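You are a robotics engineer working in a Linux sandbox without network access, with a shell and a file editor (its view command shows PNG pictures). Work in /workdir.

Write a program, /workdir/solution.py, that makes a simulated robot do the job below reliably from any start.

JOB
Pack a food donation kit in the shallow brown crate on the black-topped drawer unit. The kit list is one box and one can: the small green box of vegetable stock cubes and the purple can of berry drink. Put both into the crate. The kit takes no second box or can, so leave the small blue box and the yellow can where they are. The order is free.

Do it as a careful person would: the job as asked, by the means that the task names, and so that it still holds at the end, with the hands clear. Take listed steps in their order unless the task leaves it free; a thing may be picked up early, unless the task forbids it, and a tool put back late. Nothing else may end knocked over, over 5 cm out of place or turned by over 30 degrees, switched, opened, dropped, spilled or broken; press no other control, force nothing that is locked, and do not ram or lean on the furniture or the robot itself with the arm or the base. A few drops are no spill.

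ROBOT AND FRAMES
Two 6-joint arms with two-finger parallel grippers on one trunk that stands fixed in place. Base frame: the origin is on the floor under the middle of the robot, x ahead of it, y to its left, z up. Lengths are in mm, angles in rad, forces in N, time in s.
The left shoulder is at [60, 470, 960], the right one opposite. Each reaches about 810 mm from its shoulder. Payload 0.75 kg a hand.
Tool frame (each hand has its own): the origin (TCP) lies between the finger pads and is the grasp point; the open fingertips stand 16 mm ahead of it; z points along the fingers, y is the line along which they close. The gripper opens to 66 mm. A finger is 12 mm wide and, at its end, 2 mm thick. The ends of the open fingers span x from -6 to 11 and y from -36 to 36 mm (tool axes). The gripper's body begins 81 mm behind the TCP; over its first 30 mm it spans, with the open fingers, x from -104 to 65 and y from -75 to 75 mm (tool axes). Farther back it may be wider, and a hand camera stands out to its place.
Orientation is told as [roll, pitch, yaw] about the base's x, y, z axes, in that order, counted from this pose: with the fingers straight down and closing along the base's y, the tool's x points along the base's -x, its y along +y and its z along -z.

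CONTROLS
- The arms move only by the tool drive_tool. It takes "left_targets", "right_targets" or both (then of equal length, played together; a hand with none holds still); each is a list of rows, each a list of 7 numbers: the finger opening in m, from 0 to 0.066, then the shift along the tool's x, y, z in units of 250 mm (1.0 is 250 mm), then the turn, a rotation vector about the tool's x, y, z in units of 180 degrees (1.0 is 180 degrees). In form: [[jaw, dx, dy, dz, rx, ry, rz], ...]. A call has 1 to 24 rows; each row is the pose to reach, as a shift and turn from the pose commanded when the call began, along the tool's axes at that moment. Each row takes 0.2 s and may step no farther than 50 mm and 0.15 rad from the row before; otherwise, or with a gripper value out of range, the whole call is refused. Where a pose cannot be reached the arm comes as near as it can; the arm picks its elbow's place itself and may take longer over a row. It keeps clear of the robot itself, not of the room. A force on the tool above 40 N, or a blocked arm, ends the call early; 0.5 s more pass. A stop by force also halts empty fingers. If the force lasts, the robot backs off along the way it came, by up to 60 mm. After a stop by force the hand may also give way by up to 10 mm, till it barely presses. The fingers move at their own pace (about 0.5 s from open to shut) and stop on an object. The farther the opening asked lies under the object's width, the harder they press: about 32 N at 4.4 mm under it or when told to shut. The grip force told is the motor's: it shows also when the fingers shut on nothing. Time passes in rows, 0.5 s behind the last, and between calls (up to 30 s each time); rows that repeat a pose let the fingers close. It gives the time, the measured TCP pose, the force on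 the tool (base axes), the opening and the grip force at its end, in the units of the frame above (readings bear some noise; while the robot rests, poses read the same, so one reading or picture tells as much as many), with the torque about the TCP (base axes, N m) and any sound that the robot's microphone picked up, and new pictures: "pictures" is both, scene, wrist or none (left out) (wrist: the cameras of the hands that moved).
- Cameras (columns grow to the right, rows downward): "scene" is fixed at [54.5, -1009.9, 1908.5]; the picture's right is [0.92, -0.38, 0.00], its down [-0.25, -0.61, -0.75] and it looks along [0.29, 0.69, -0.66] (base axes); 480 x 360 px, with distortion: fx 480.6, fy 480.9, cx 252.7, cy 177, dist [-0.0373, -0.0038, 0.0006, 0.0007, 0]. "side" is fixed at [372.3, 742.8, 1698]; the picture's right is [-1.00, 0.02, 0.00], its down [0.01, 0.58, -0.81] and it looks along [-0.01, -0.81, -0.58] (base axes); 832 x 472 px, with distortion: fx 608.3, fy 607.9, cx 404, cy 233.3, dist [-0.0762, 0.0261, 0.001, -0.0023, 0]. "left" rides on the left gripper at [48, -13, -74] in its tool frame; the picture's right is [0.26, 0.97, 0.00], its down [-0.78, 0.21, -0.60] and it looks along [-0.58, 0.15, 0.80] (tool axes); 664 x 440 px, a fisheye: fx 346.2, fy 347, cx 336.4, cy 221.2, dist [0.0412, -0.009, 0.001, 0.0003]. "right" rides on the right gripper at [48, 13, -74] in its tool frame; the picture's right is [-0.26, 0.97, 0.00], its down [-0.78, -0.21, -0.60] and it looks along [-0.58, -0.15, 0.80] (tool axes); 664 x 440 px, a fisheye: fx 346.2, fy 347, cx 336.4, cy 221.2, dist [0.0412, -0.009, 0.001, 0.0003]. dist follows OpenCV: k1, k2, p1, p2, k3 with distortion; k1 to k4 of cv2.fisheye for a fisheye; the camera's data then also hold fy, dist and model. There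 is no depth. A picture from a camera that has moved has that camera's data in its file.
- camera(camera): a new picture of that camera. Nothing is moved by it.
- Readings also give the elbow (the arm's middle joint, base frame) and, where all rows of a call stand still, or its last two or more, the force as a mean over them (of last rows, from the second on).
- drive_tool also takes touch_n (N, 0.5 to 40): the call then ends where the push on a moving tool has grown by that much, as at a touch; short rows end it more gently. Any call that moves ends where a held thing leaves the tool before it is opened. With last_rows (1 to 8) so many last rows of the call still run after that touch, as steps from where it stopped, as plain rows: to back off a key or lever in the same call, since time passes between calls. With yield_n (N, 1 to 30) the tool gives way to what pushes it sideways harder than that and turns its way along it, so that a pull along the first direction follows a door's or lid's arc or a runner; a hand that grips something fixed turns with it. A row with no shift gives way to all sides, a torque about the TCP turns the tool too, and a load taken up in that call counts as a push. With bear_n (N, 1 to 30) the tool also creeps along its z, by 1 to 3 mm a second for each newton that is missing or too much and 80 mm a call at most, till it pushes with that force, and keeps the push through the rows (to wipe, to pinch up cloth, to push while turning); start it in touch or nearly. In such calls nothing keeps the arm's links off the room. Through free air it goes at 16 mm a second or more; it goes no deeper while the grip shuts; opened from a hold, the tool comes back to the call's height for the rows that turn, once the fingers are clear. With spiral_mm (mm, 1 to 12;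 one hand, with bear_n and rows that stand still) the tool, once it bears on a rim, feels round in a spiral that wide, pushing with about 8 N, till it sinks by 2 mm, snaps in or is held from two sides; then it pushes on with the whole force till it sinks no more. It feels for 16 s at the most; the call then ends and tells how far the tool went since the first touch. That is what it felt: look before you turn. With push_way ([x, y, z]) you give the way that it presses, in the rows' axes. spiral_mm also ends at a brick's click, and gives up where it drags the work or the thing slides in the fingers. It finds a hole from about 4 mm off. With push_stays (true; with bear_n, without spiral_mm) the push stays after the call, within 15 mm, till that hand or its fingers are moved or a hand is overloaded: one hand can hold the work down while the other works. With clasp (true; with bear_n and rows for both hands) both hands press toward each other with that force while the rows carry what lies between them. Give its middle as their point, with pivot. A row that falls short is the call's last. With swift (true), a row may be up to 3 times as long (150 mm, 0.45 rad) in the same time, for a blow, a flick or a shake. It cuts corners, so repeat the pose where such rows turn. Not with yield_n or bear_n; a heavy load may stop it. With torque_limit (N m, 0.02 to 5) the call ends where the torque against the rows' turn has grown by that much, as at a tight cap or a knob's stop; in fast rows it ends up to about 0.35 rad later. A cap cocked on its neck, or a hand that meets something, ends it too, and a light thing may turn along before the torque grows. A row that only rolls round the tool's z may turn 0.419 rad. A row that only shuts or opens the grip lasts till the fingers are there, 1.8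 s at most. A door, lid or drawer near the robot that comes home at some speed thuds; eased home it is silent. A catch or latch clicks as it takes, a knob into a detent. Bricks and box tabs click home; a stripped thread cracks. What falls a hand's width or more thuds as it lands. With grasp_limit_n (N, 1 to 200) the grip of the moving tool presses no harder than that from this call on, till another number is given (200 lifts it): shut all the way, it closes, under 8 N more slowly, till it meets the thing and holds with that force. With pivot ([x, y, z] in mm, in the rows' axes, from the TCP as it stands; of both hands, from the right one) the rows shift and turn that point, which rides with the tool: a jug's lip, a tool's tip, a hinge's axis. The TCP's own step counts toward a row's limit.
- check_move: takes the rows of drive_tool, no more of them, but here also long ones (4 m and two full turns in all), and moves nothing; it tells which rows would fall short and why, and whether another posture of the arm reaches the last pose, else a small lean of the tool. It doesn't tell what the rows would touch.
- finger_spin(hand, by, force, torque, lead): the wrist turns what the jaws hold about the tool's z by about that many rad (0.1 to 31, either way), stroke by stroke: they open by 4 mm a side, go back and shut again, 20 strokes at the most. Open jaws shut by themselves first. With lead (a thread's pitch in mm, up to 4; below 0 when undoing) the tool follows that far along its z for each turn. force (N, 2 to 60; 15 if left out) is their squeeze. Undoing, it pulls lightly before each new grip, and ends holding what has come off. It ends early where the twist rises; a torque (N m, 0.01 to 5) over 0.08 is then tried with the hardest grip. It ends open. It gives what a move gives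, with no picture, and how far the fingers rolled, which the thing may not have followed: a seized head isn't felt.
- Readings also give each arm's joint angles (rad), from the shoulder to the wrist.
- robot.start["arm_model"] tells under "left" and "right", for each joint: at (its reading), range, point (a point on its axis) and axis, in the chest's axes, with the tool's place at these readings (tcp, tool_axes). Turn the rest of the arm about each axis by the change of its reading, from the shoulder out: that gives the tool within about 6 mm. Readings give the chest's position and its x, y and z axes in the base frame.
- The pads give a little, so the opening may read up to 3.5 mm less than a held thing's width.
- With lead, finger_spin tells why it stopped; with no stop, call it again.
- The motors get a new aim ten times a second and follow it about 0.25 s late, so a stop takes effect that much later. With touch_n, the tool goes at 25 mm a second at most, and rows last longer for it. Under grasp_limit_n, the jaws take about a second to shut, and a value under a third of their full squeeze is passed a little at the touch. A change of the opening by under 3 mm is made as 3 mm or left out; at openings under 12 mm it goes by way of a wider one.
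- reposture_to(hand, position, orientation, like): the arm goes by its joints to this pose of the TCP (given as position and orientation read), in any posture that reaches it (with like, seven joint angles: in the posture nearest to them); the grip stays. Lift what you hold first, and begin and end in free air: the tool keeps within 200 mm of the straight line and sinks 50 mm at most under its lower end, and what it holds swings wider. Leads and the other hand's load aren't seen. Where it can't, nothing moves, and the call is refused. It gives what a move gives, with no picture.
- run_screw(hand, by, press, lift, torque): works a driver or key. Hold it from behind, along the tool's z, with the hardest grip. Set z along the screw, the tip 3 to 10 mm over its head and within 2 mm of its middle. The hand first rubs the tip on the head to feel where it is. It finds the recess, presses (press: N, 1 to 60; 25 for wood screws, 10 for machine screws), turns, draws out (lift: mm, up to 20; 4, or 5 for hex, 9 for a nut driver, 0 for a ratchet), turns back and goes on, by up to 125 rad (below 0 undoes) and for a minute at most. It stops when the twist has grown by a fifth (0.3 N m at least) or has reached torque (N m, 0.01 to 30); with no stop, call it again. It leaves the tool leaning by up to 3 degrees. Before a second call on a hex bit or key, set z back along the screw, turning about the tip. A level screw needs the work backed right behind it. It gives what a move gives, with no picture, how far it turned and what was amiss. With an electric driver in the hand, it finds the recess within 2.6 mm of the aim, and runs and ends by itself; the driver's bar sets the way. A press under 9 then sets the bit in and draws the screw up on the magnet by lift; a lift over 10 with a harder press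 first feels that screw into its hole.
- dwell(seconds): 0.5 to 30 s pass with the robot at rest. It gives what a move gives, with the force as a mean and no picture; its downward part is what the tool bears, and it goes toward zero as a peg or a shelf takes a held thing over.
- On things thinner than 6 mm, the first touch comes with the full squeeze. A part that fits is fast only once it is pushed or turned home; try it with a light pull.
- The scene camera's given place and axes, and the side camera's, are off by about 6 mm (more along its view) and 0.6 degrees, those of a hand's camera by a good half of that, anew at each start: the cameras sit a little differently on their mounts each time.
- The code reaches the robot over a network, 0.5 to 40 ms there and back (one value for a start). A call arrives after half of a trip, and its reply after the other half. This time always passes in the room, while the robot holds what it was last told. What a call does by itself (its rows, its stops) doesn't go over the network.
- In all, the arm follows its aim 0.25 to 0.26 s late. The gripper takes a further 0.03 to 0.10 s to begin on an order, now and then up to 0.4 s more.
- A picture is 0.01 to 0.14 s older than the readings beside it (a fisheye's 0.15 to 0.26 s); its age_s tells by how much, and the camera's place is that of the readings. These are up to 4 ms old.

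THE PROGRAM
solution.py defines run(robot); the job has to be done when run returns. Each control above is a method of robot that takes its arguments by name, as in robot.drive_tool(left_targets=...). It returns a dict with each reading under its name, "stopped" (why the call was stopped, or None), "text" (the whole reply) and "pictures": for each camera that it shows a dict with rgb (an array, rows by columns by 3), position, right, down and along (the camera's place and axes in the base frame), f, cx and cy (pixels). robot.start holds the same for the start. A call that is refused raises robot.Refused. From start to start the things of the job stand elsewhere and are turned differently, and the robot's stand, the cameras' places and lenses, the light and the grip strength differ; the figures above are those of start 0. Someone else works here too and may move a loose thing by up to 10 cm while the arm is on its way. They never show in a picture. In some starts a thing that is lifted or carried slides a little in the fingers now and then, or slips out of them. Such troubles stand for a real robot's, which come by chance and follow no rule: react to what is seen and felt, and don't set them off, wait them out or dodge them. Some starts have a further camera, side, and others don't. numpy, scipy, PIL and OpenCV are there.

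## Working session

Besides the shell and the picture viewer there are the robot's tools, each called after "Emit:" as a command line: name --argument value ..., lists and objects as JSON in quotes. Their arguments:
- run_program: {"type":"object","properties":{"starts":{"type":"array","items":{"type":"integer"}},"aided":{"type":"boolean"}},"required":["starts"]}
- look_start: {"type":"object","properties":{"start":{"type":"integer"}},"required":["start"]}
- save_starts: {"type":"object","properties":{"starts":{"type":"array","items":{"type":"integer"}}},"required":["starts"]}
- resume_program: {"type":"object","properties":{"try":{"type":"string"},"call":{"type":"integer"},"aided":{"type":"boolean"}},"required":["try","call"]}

Start 0 reads:
t: 0.0
left_position: [300.2, 470.3, 1159.2]
left_orientation: [0.0, 0.007, -0.002]
left_wrist_force: [0.1, -0.1, -0.1]
left_wrist_torque: [0.01, -0.01, 0.02]
left_grip_width: 65.9
left_gripper_force: 0.0
left_joint angles: [-0.002, -0.335, 0.0, 1.58, 0.0, 1.904, -0.003]
left_elbow: [17.1, 470.0, 1263.0]
right_position: [271.0, -228.6, 1162.8]
right_orientation: [-0.007, 0.006, 0.0]
right_wrist_force: [0.6, 0.0, 0.3]
right_wrist_torque: [0.05, -0.01, 0.01]
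right_grip_width: 65.9
right_gripper_force: 0.1
right_joint angles: [0.852, -0.068, 0.0, 1.302, 0.0, 1.916, 0.852]
right_elbow: [86.1, -439.9, 1263.0]
chest position: [-0.1, 0.0, 960.1]
chest axes: [[1.0, 0.0, 0.0], [0.0, 1.0, 0.0], [0.0, 0.0, 1.0]]
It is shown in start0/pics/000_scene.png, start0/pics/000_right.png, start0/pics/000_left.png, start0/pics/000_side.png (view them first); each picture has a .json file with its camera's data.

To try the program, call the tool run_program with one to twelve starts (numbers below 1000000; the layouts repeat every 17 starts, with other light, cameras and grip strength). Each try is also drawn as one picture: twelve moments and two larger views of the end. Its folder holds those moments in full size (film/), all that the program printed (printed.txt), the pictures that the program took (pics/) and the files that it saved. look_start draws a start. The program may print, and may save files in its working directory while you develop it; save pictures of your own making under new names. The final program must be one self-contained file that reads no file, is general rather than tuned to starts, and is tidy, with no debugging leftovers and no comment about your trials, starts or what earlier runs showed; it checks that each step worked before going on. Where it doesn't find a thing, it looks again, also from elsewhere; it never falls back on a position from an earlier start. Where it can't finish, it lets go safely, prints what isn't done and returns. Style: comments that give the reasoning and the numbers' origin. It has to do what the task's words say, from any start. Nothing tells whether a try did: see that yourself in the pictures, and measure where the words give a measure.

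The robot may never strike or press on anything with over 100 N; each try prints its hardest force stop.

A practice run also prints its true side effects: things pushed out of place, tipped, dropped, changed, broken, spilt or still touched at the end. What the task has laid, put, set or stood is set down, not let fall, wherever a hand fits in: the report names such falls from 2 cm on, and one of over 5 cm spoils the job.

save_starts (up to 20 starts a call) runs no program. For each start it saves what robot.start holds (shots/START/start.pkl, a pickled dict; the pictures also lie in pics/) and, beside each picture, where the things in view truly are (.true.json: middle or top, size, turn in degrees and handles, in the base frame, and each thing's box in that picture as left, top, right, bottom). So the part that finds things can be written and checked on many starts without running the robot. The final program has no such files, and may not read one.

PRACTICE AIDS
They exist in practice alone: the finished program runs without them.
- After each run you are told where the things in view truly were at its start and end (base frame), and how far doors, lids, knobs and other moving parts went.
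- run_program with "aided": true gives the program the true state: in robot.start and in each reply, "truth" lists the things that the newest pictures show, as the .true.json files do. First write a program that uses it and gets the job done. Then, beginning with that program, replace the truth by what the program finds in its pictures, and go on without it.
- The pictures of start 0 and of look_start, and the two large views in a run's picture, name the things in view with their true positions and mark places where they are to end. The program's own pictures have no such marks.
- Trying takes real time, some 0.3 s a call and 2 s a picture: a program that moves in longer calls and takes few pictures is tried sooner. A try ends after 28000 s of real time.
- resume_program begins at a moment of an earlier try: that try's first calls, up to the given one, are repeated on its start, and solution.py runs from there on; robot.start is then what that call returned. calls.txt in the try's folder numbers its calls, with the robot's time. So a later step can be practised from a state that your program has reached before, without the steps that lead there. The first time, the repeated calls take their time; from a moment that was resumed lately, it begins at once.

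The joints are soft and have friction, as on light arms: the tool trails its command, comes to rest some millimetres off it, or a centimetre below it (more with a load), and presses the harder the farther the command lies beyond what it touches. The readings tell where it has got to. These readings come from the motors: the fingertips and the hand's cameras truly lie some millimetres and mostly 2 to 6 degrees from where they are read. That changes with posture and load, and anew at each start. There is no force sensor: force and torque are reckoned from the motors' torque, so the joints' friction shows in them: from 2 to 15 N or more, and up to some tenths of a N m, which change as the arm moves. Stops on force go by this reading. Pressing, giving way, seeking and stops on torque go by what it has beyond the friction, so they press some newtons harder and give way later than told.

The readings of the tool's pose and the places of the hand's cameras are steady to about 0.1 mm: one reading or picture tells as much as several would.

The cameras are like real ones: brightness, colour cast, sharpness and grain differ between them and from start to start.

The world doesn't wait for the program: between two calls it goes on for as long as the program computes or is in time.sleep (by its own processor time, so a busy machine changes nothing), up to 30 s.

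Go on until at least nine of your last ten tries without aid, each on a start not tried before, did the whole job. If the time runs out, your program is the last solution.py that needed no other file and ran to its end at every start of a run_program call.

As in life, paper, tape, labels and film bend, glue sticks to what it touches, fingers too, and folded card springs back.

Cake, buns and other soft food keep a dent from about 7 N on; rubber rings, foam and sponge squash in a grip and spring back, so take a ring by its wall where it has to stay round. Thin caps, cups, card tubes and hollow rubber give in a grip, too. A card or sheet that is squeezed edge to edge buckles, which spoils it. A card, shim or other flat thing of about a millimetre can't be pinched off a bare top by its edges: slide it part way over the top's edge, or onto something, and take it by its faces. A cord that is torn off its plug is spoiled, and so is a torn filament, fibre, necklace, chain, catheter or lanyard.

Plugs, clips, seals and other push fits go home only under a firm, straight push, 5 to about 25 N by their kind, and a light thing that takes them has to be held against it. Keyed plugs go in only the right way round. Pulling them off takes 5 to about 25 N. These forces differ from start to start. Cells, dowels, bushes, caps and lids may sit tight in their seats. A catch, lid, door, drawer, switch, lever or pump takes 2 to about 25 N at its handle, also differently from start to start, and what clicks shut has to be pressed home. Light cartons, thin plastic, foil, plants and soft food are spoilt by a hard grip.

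```bash
cd /workdir; ls -laR . | head -50; cat start0/pics/*.json; nproc; free -g; python3 -c "import cv2, scipy, numpy; print(cv2.__version__, scipy.__version__, numpy.__version__)"
```

```text
.:
total 16
drwxr-xr-x  4 agent agent 4096 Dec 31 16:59 .
drwxr-xr-x 22 root  root  4096 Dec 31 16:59 ..
drwxr-xr-x  2 agent agent 4096 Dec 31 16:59 pics
drwxr-xr-x  3 agent agent 4096 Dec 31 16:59 start0

./pics:
total 8
drwxr-xr-x 2 agent agent 4096 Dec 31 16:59 .
drwxr-xr-x 4 agent agent 4096 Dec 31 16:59 ..

./start0:
total 12
drwxr-xr-x 3 agent agent 4096 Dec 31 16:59 .
drwxr-xr-x 4 agent agent 4096 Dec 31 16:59 ..
drwxr-xr-x 2 agent agent 4096 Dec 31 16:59 pics

./start0/pics:
total 1652
drwxr-xr-x 2 agent agent   4096 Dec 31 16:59 .
drwxr-xr-x 3 agent agent   4096 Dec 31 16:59 ..
-rw-r--r-- 1 agent agent    270 Jan  1  1970 000_left.json
-rw-r--r-- 1 agent agent 443879 Jan  1  1970 000_left.png
-rw-r--r-- 1 agent agent    271 Jan  1  1970 000_right.json
-rw-r--r-- 1 agent agent 431166 Jan  1  1970 000_right.png
-rw-r--r-- 1 agent agent    275 Jan  1  1970 000_scene.json
-rw-r--r-- 1 agent agent 253658 Jan  1  1970 000_scene.png
-rw-r--r-- 1 agent agent    272 Jan  1  1970 000_side.json
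-rw-r--r-- 1 agent agent 528507 Jan  1  1970 000_side.png
{"position": [252.2, 457.9, 1234.0], "right": [-0.2524, 0.9676, 0.0012], "down": [0.7798, 0.2027, 0.5923], "along": [0.5729, 0.1504, -0.8057], "f": 346.2, "cx": 336.4, "cy": 221.2, "fy": 347.0, "dist": [0.0412, -0.009, 0.001, 0.0003], "model": "fisheye", "age_s": 0.169}{"position": [222.9, -214.9, 1236.9], "right": [0.258, 0.9661, -0.0074], "down": [0.7776, -0.2031, 0.595], "along": [0.5733, -0.1594, -0.8037], "f": 346.2, "cx": 336.4, "cy": 221.2, "fy": 347.0, "dist": [0.0412, -0.009, 0.001, 0.0003], "model": "fisheye", "age_s": 0.176}{"position": [54.5, -1009.9, 1908.5], "right": [0.924, -0.3824, 0.0], "down": [-0.2528, -0.6108, -0.7503], "along": [0.2869, 0.6933, -0.6611], "f": 480.6, "cx": 252.7, "cy": 177.0, "fy": 480.9, "dist": [-0.0373, -0.0038, 0.0006, 0.0007, 0], "model": "radial", "age_s": 0.049}{"position": [372.3, 742.8, 1698.0], "right": [-0.9999, 0.0171, 0.0], "down": [0.01, 0.5843, -0.8115], "along": [-0.0139, -0.8114, -0.5844], "f": 608.3, "cx": 404.0, "cy": 233.3, "fy": 607.9, "dist": [-0.0762, 0.0261, 0.001, -0.0023, 0], "model": "radial", "age_s": 0.095}2
               total        used        free      shared  buff/cache   available
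Mem:               3           0           3           0           0           3
Swap:              0           0           0
4.12.0 1.16.1 2.3.5
```

View /workdir/start0/pics/000_scene.png

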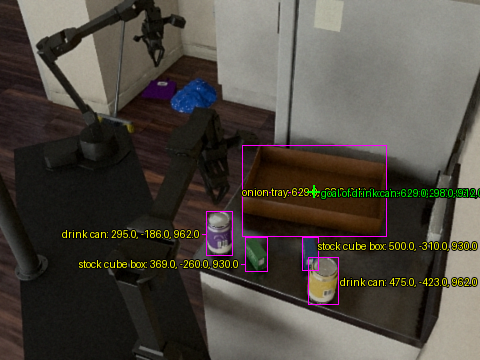

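View /workdir/start0/pics/000_right.png

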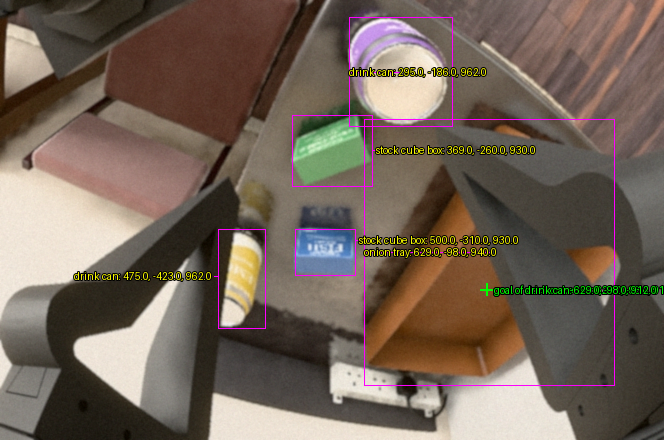

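View /workdir/start0/pics/000_left.png

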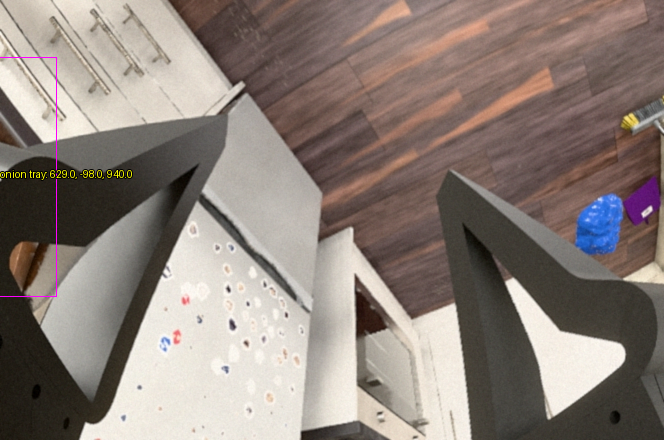

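View /workdir/start0/pics/000_side.png

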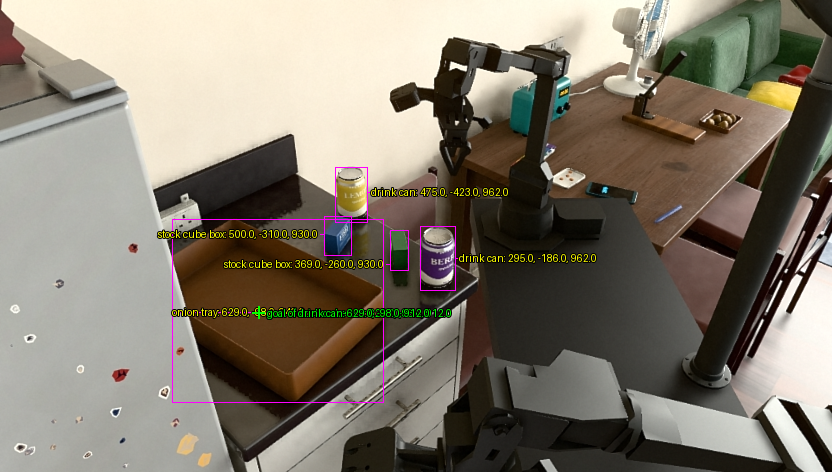

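Emit:
save_starts --starts '[0,1,2,3,4,5,6,7,8,9,10,11,12,13,14,15,16]'

```text
shots/0: start.pkl, pics/000_scene.true.json, pics/000_right.true.json, pics/000_left.true.json, pics/000_side.true.json
shots/1: start.pkl, pics/000_scene.true.json, pics/000_right.true.json, pics/000_left.true.json, pics/000_side.true.json
shots/2: start.pkl, pics/000_scene.true.json, pics/000_right.true.json, pics/000_left.true.json, pics/000_side.true.json
shots/3: start.pkl, pics/000_scene.true.json, pics/000_right.true.json, pics/000_left.true.json, pics/000_side.true.json
shots/4: start.pkl, pics/000_scene.true.json, pics/000_right.true.json, pics/000_left.true.json, pics/000_side.true.json
shots/5: start.pkl, pics/000_scene.true.json, pics/000_right.true.json, pics/000_left.true.json, pics/000_side.true.json
shots/6: start.pkl, pics/000_scene.true.json, pics/000_right.true.json, pics/000_left.true.json, pics/000_side.true.json
shots/7: start.pkl, pics/000_scene.true.json, pics/000_right.true.json, pics/000_left.true.json, pics/000_side.true.json
shots/8: start.pkl, pics/000_scene.true.json, pics/000_right.true.json, pics/000_left.true.json, pics/000_side.true.json
shots/9: start.pkl, pics/000_scene.true.json, pics/000_right.true.json, pics/000_left.true.json, pics/000_side.true.json
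shots/10: start.pkl, pics/000_scene.true.json, pics/000_right.true.json, pics/000_left.true.json, pics/000_side.true.json
shots/11: start.pkl, pics/000_scene.true.json, pics/000_right.true.json, pics/000_left.true.json, pics/000_side.true.json
shots/12: start.pkl, pics/000_scene.true.json, pics/000_right.true.json, pics/000_left.true.json, pics/000_side.true.json
shots/13: start.pkl, pics/000_scene.true.json, pics/000_right.true.json, pics/000_left.true.json, pics/000_side.true.json
shots/14: start.pkl, pics/000_scene.true.json, pics/000_right.true.json, pics/000_left.true.json, pics/000_side.true.json
shots/15: start.pkl, pics/000_scene.true.json, pics/000_right.true.json, pics/000_left.true.json, pics/000_side.true.json
shots/16: start.pkl, pics/000_scene.true.json, pics/000_right.true.json, pics/000_left.true.json, pics/000_side.true.json
```

```bash
cd /workdir; ls shots/0 shots/0/pics; cat shots/0/pics/000_scene.true.json; echo; python3 -c "
import pickle, numpy as np
d=pickle.load(open('shots/0/start.pkl','rb'))
for k,v in d.items():
    if k=='pictures':
        for c,p in v.items(): print(c,{a:(b if a!='rgb' else b.shape) for a,b in p.items()})
    else: print(k,':',v)
"; pip list 2>/dev/null | head -50
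```

```text
shots/0:
pics
start.pkl

shots/0/pics:
000_left.json
000_left.png
000_left.true.json
000_right.json
000_right.png
000_right.true.json
000_scene.json
000_scene.png
000_scene.true.json
000_side.json
000_side.png
000_side.true.json
{"time_s": 0.0, "things": [{"name": "stock cube box", "centre": [369.0, -260.0, 930.0], "size": [70.0, 30.0, 50.0], "yaw": -84.0, "tilt": 0, "foot_top_z": [905.0, 955.0], "box": [245, 237, 267, 271]}, {"name": "onion tray", "centre": [629.0, -98.0, 940.0], "size": [250.0, 400.0, 70.0], "yaw": 54.0, "tilt": 0, "foot_top_z": [905.0, 975.0], "box": [242, 145, 386, 236]}, {"name": "drink can", "centre": [295.0, -186.0, 962.0], "size": [66.0, 66.0, 115.0], "yaw": -146.0, "tilt": 0, "foot_top_z": [905.0, 1020.0], "box": [206, 211, 232, 255]}, {"name": "stock cube box", "centre": [500.0, -310.0, 930.0], "size": [70.0, 30.0, 50.0], "yaw": -110.0, "tilt": 0, "foot_top_z": [905.0, 955.0], "box": [302, 237, 318, 270]}, {"name": "drink can", "centre": [475.0, -423.0, 962.0], "size": [66.0, 66.0, 115.0], "yaw": -143.0, "tilt": 0, "foot_top_z": [905.0, 1020.0], "box": [308, 257, 338, 304]}]}
stopped : None
text : t: 0.0
left_position: [300.2, 470.3, 1159.2]
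left_orientation: [0.0, 0.007, -0.002]
left_wrist_force: [0.1, -0.1, -0.1]
left_wrist_torque: [0.01, -0.01, 0.02]
left_grip_width: 65.9
left_gripper_force: 0.0
left_joint angles: [-0.002, -0.335, 0.0, 1.58, 0.0, 1.904, -0.003]
left_elbow: [17.1, 470.0, 1263.0]
right_position: [271.0, -228.6, 1162.8]
right_orientation: [-0.007, 0.006, 0.0]
right_wrist_force: [0.6, 0.0, 0.3]
right_wrist_torque: [0.05, -0.01, 0.01]
right_grip_width: 65.9
right_gripper_force: 0.1
right_joint angles: [0.852, -0.068, 0.0, 1.302, 0.0, 1.916, 0.852]
right_elbow: [86.1, -439.9, 1263.0]
chest position: [-0.1, 0.0, 960.1]
chest axes: [[1.0, 0.0, 0.0], [0.0, 1.0, 0.0], [0.0, 0.0, 1.0]]
t : 0.0
left_position : [300.2, 470.3, 1159.2]
left_orientation : [0.0, 0.007, -0.002]
left_wrist_force : [0.1, -0.1, -0.1]
left_wrist_torque : [0.01, -0.01, 0.02]
left_grip_width : 65.9
left_gripper_force : 0.0
left_joint angles : [-0.002, -0.335, 0.0, 1.58, 0.0, 1.904, -0.003]
left_elbow : [17.1, 470.0, 1263.0]
right_position : [271.0, -228.6, 1162.8]
right_orientation : [-0.007, 0.006, 0.0]
right_wrist_force : [0.6, 0.0, 0.3]
right_wrist_torque : [0.05, -0.01, 0.01]
right_grip_width : 65.9
right_gripper_force : 0.1
right_joint angles : [0.852, -0.068, 0.0, 1.302, 0.0, 1.916, 0.852]
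right_elbow : [86.1, -439.9, 1263.0]
chest position : [-0.1, 0.0, 960.1]
chest axes : [[1.0, 0.0, 0.0], [0.0, 1.0, 0.0], [0.0, 0.0, 1.0]]
scene {'position': array([   54.5, -1009.9,  1908.5]), 'right': array([ 0.924 , -0.3824,  0.    ]), 'down': array([-0.2528, -0.6108, -0.7503]), 'along': array([ 0.2869,  0.6933, -0.6611]), 'f': 480.6, 'cx': 252.7, 'cy': 177.0, 'fy': 480.9, 'dist': array([-0.0373, -0.0038,  0.0006,  0.0007,  0.    ]), 'model': 'radial', 'age_s': 0.049, 'rgb': (360, 480, 3)}
right {'position': array([ 222.9, -214.9, 1236.9]), 'right': array([ 0.258 ,  0.9661, -0.0074]), 'down': array([ 0.7776, -0.2031,  0.595 ]), 'along': array([ 0.5733, -0.1594, -0.8037]), 'f': 346.2, 'cx': 336.4, 'cy': 221.2, 'fy': 347.0, 'dist': array([ 0.0412, -0.009 ,  0.001 ,  0.0003]), 'model': 'fisheye', 'age_s': 0.176, 'rgb': (440, 664, 3)}
left {'position': array([ 252.2,  457.9, 1234. ]), 'right': array([-0.2524,  0.9676,  0.0012]), 'down': array([0.7798, 0.2027, 0.5923]), 'along': array([ 0.5729,  0.1504, -0.8057]), 'f': 346.2, 'cx': 336.4, 'cy': 221.2, 'fy': 347.0, 'dist': array([ 0.0412, -0.009 ,  0.001 ,  0.0003]), 'model': 'fisheye', 'age_s': 0.169, 'rgb': (440, 664, 3)}
side {'position': array([ 372.3,  742.8, 1698. ]), 'right': array([-0.9999,  0.0171,  0.    ]), 'down': array([ 0.01  ,  0.5843, -0.8115]), 'along': array([-0.0139, -0.8114, -0.5844]), 'f': 608.3, 'cx': 404.0, 'cy': 233.3, 'fy': 607.9, 'dist': array([-0.0762,  0.0261,  0.001 , -0.0023,  0.    ]), 'model': 'radial', 'age_s': 0.095, 'rgb': (472, 832, 3)}
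arm_model : {'left': {'at': [-0.00192, -0.33545, 0.0, 1.5804, 0.0007, 1.90468, -0.00384], 'range': [[-3.05433, 3.05433], [-1.81514, 1.22173], [0.0, 0.0], [0.03491, 3.10669], [-3.05433, 3.05433], [-1.8326, 2.19911], [-3.05433, 3.05433]], 'point': [[60.0, 470.0, -48.1], [60.0, 470.0, 0.0], [60.0, 470.0, 0.0], [17.5, 469.9, 302.9], [206.9, 470.3, 366.9], [301.7, 470.5, 398.9], [300.8, 470.4, 294.2]], 'axis': [[0.0, 0.0, -1.0], [-0.0019, 1.0, 0.0], [0.0, 0.0, 0.0], [-0.0019, 1.0, 0.0], [-0.9474, -0.0018, -0.3201], [-0.0017, 1.0, -0.0007], [0.0081, 0.0007, 1.0]], 'slides': [False, False, False, False, False, False, False], 'tcp': [300.1, 470.3, 199.2], 'tool_axes': [[-1.0, 0.0014, 0.0073], [0.0014, 1.0, -0.0007], [-0.0073, -0.0007, -1.0]]}, 'right': {'at': [0.85224, -0.0672, 0.0, 1.30132, 0.00017, 1.91707, 0.85155], 'range': [[-3.05433, 3.05433], [-1.81514, 1.22173], [0.0, 0.0], [0.03491, 3.10669], [-3.05433, 3.05433], [-1.8326, 2.19911], [-3.05433, 3.05433]], 'point': [[60.0, -470.0, -48.0], [60.0, -470.0, 0.0], [60.0, -470.0, 0.0], [85.8, -440.4, 303.3], [210.1, -298.3, 369.4], [272.2, -227.3, 402.4], [271.6, -228.0, 297.7]], 'axis': [[0.0, 0.0, 1.0], [-0.7528, 0.6583, 0.0], [0.0, 0.0, 0.0], [-0.7528, 0.6583, 0.0], [0.6213, 0.7105, 0.3304], [-0.7528, 0.6582, 0.0002], [-0.0065, -0.0071, -1.0]], 'slides': [False, False, False, False, False, False, False], 'tcp': [271.0, -228.7, 202.7], 'tool_axes': [[-1.0, 0.0001, 0.0057], [0.0, 1.0, -0.0071], [-0.0057, -0.0071, -1.0]]}}
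```

```bash
cd /workdir; mkdir -p dev; cat > dev/summ.py <<'E'
import pickle, json, sys, numpy as np, os
for s in sorted(map(int,os.listdir('shots'))):
    d=pickle.load(open(f'shots/{s}/start.pkl','rb'))
    print('==',s,list(d['pictures']),'R',d['right_position'],d['right_orientation'],'L',d['left_position'],'chest',d['chest position'])
    print('   scene',d['pictures']['scene']['position'],d['pictures']['scene']['along'],d['pictures']['scene']['f'],d['pictures']['scene']['rgb'].shape)
    seen={}
    for c in d['pictures']:
        for t in json.load(open(f'shots/{s}/pics/000_{c}.true.json'))['things']:
            seen.setdefault((t['name'],tuple(t['centre'])),[t,[]])[1].append(c)
    for k,(t,cs) in sorted(seen.items()):
        print('   ',t['name'],t['centre'],t['size'],t['yaw'],t['tilt'],t['foot_top_z'],cs)
E
python3 dev/summ.py
```

```text
== 0 ['scene', 'right', 'left', 'side'] R [271.0, -228.6, 1162.8] [-0.007, 0.006, 0.0] L [300.2, 470.3, 1159.2] chest [-0.1, 0.0, 960.1]
   scene [   54.5 -1009.9  1908.5] [ 0.2869  0.6933 -0.6611] 480.6 (360, 480, 3)
    drink can [295.0, -186.0, 962.0] [66.0, 66.0, 115.0] -146.0 0 [905.0, 1020.0] ['scene', 'right', 'left', 'side']
    drink can [475.0, -423.0, 962.0] [66.0, 66.0, 115.0] -143.0 0 [905.0, 1020.0] ['scene', 'right', 'left', 'side']
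    onion tray [629.0, -98.0, 940.0] [250.0, 400.0, 70.0] 54.0 0 [905.0, 975.0] ['scene', 'right', 'left', 'side']
    stock cube box [369.0, -260.0, 930.0] [70.0, 30.0, 50.0] -84.0 0 [905.0, 955.0] ['scene', 'right', 'left', 'side']
    stock cube box [500.0, -310.0, 930.0] [70.0, 30.0, 50.0] -110.0 0 [905.0, 955.0] ['scene', 'right', 'left', 'side']
== 1 ['scene', 'right', 'left', 'side'] R [266.2, -322.5, 1162.9] [-0.004, 0.007, 0.0] L [300.2, 470.5, 1158.0] chest [-0.1, -0.1, 960.1]
   scene [ 593.9  658.9 1724.1] [-0.2918 -0.6506 -0.7011] 435.3 (360, 480, 3)
    drink can [223.0, -229.0, 962.0] [66.0, 66.0, 115.0] 7.0 0 [905.0, 1020.0] ['scene', 'right', 'left', 'side']
    drink can [462.0, -418.0, 962.0] [66.0, 66.0, 115.0] -66.0 0 [905.0, 1020.0] ['scene', 'right', 'left', 'side']
    onion tray [532.0, -98.0, 940.0] [250.0, 400.0, 70.0] -138.0 0 [905.0, 975.0] ['scene', 'right', 'left', 'side']
    stock cube box [326.0, -168.0, 930.0] [70.0, 30.0, 50.0] 100.0 0 [905.0, 955.0] ['scene', 'right', 'left', 'side']
    stock cube box [397.0, -310.0, 930.0] [70.0, 30.0, 50.0] -82.0 0 [905.0, 955.0] ['scene', 'right', 'left', 'side']
== 2 ['scene', 'right', 'left', 'side'] R [278.8, -218.5, 1162.2] [-0.007, 0.005, 0.0] L [300.7, 469.8, 1159.1] chest [-0.1, 0.0, 960.0]
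   scene [ 299.9  750.7 1715. ] [ 0.1191 -0.8075 -0.5777] 480.6 (360, 480, 3)
    drink can [405.0, -179.0, 962.0] [66.0, 66.0, 115.0] 48.0 0 [905.0, 1020.0] ['scene', 'right', 'left', 'side']
    drink can [515.0, -461.0, 962.0] [66.0, 66.0, 115.0] 138.0 0 [905.0, 1020.0] ['scene', 'right', 'left', 'side']
    onion tray [674.0, -95.0, 940.0] [250.0, 400.0, 70.0] 57.0 0 [905.0, 975.0] ['scene', 'right', 'left', 'side']
    stock cube box [486.0, -205.0, 930.0] [70.0, 30.0, 50.0] -139.0 0 [905.0, 955.0] ['scene', 'right', 'left', 'side']
    stock cube box [576.0, -386.0, 930.0] [70.0, 30.0, 50.0] 164.0 0 [905.0, 955.0] ['scene', 'right', 'left', 'side']
== 3 ['scene', 'right', 'left', 'side'] R [290.9, -202.4, 1188.4] [-0.009, 0.005, 0.002] L [300.8, 470.0, 1186.1] chest [0.1, 0.1, 960.1]
   scene [-321.5 -505.4 2084. ] [ 0.5458  0.3811 -0.7463] 480.6 (360, 480, 3)
    drink can [264.0, -156.0, 962.0] [66.0, 66.0, 115.0] -6.0 0 [905.0, 1020.0] ['scene', 'right', 'left', 'side']
    drink can [555.0, -379.0, 962.0] [66.0, 66.0, 115.0] -166.0 0 [905.0, 1020.0] ['scene', 'right', 'left', 'side']
    onion tray [631.0, -8.0, 940.0] [250.0, 400.0, 70.0] 40.0 0 [905.0, 975.0] ['scene', 'right', 'left', 'side']
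    stock cube box [354.0, -54.0, 930.0] [70.0, 30.0, 50.0] -76.0 0 [905.0, 955.0] ['scene', 'right', 'left', 'side']
    stock cube box [579.0, -234.0, 930.0] [70.0, 30.0, 50.0] -165.0 0 [905.0, 955.0] ['scene', 'right', 'left', 'side']
== 4 ['scene', 'right', 'left', 'side'] R [308.0, -283.3, 1162.9] [-0.005, 0.007, 0.002] L [300.7, 470.5, 1159.4] chest [0.1, -0.0, 959.9]
   scene [ 984.4   36.2 1882.3] [-0.608  -0.0356 -0.7931] 393.3 (360, 480, 3)
    drink can [284.0, -153.0, 962.0] [66.0, 66.0, 115.0] 165.0 0 [905.0, 1020.0] ['scene', 'right', 'left', 'side']
    drink can [561.0, -431.0, 962.0] [66.0, 66.0, 115.0] -70.0 0 [905.0, 1020.0] ['scene', 'right', 'left', 'side']
    onion tray [619.0, -47.0, 940.0] [250.0, 400.0, 70.0] -132.0 0 [905.0, 975.0] ['scene', 'right', 'left', 'side']
    stock cube box [376.0, -215.0, 930.0] [70.0, 30.0, 50.0] -113.0 0 [905.0, 955.0] ['scene', 'right', 'left', 'side']
    stock cube box [597.0, -318.0, 930.0] [70.0, 30.0, 50.0] -111.0 0 [905.0, 955.0] ['scene', 'right', 'left', 'side']
== 5 ['scene', 'right', 'left', 'side'] R [315.1, -274.7, 1162.9] [-0.004, 0.005, 0.0] L [300.1, 470.1, 1158.7] chest [0.1, -0.1, 960.0]
   scene [ 168.5  487.5 1880.1] [ 0.2208 -0.5517 -0.8043] 480.6 (360, 480, 3)
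    drink can [349.0, -221.0, 962.0] [66.0, 66.0, 115.0] -58.0 0 [905.0, 1020.0] ['scene', 'right', 'left', 'side']
    drink can [517.0, -395.0, 962.0] [66.0, 66.0, 115.0] 95.0 0 [905.0, 1020.0] ['scene', 'right', 'left', 'side']
    onion tray [574.0, 25.0, 940.0] [250.0, 400.0, 70.0] -135.0 0 [905.0, 975.0] ['scene', 'right', 'left', 'side']
    stock cube box [301.0, -79.0, 930.0] [70.0, 30.0, 50.0] 159.0 0 [905.0, 955.0] ['scene', 'right', 'left', 'side']
    stock cube box [591.0, -320.0, 930.0] [70.0, 30.0, 50.0] 143.0 0 [905.0, 955.0] ['scene', 'right', 'left', 'side']
== 6 ['scene', 'right', 'left', 'side'] R [310.9, -279.8, 1162.9] [-0.005, 0.007, 0.0] L [300.4, 470.4, 1158.5] chest [0.1, -0.0, 960.1]
   scene [ 475.4  545.6 1881.2] [-0.1186 -0.6599 -0.7419] 480.6 (360, 480, 3)
    drink can [280.0, -242.0, 962.0] [66.0, 66.0, 115.0] -50.0 0 [905.0, 1020.0] ['scene', 'right', 'left', 'side']
    drink can [488.0, -390.0, 962.0] [66.0, 66.0, 115.0] -48.0 0 [905.0, 1020.0] ['scene', 'right', 'left', 'side']
    onion tray [609.0, -153.0, 940.0] [250.0, 400.0, 70.0] 46.0 0 [905.0, 975.0] ['scene', 'right', 'left', 'side']
    stock cube box [342.0, -136.0, 930.0] [70.0, 30.0, 50.0] 90.0 0 [905.0, 955.0] ['scene', 'right', 'left', 'side']
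    stock cube box [464.0, -288.0, 930.0] [70.0, 30.0, 50.0] 176.0 0 [905.0, 955.0] ['scene', 'right', 'left', 'side']Traceback (most recent call last):
  File "/workdir/dev/summ.py", line 11, in <module>
    print('   ',t['name'],t['centre'],t['size'],t['yaw'],t['tilt'],t['foot_top_z'],cs)
                                      ~^^^^^^^^
KeyError: 'size'
```

```bash
cd /workdir; cat > dev/mont.py <<'E'
import pickle, sys, numpy as np, cv2
cam=sys.argv[1]; starts=list(map(int,sys.argv[3:])); out=sys.argv[2]
ims=[]
for s in starts:
    d=pickle.load(open(f'shots/{s}/start.pkl','rb'))
    if cam not in d['pictures']: continue
    im=d['pictures'][cam]['rgb'][:,:,::-1].copy()
    cv2.putText(im,str(s),(5,20),0,0.7,(0,255,255),2)
    ims.append(im)
n=3
H=max(i.shape[0] for i in ims);W=max(i.shape[1] for i in ims)
M=np.zeros((H*((len(ims)+n-1)//n),W*n,3),np.uint8)
for k,i in enumerate(ims): M[k//n*H:k//n*H+i.shape[0],k%n*W:k%n*W+i.shape[1]]=i
cv2.imwrite(out,M)
E
python3 dev/mont.py scene dev/m1.png 0 1 2 3 4 5 6 7 8;python3 dev/mont.py scene dev/m2.png 9 10 11 12 13 14 15 16; python3 dev/mont.py right dev/m3.png 0 1 2 3 4 5 6 7 8
```

```text
(no output)
```

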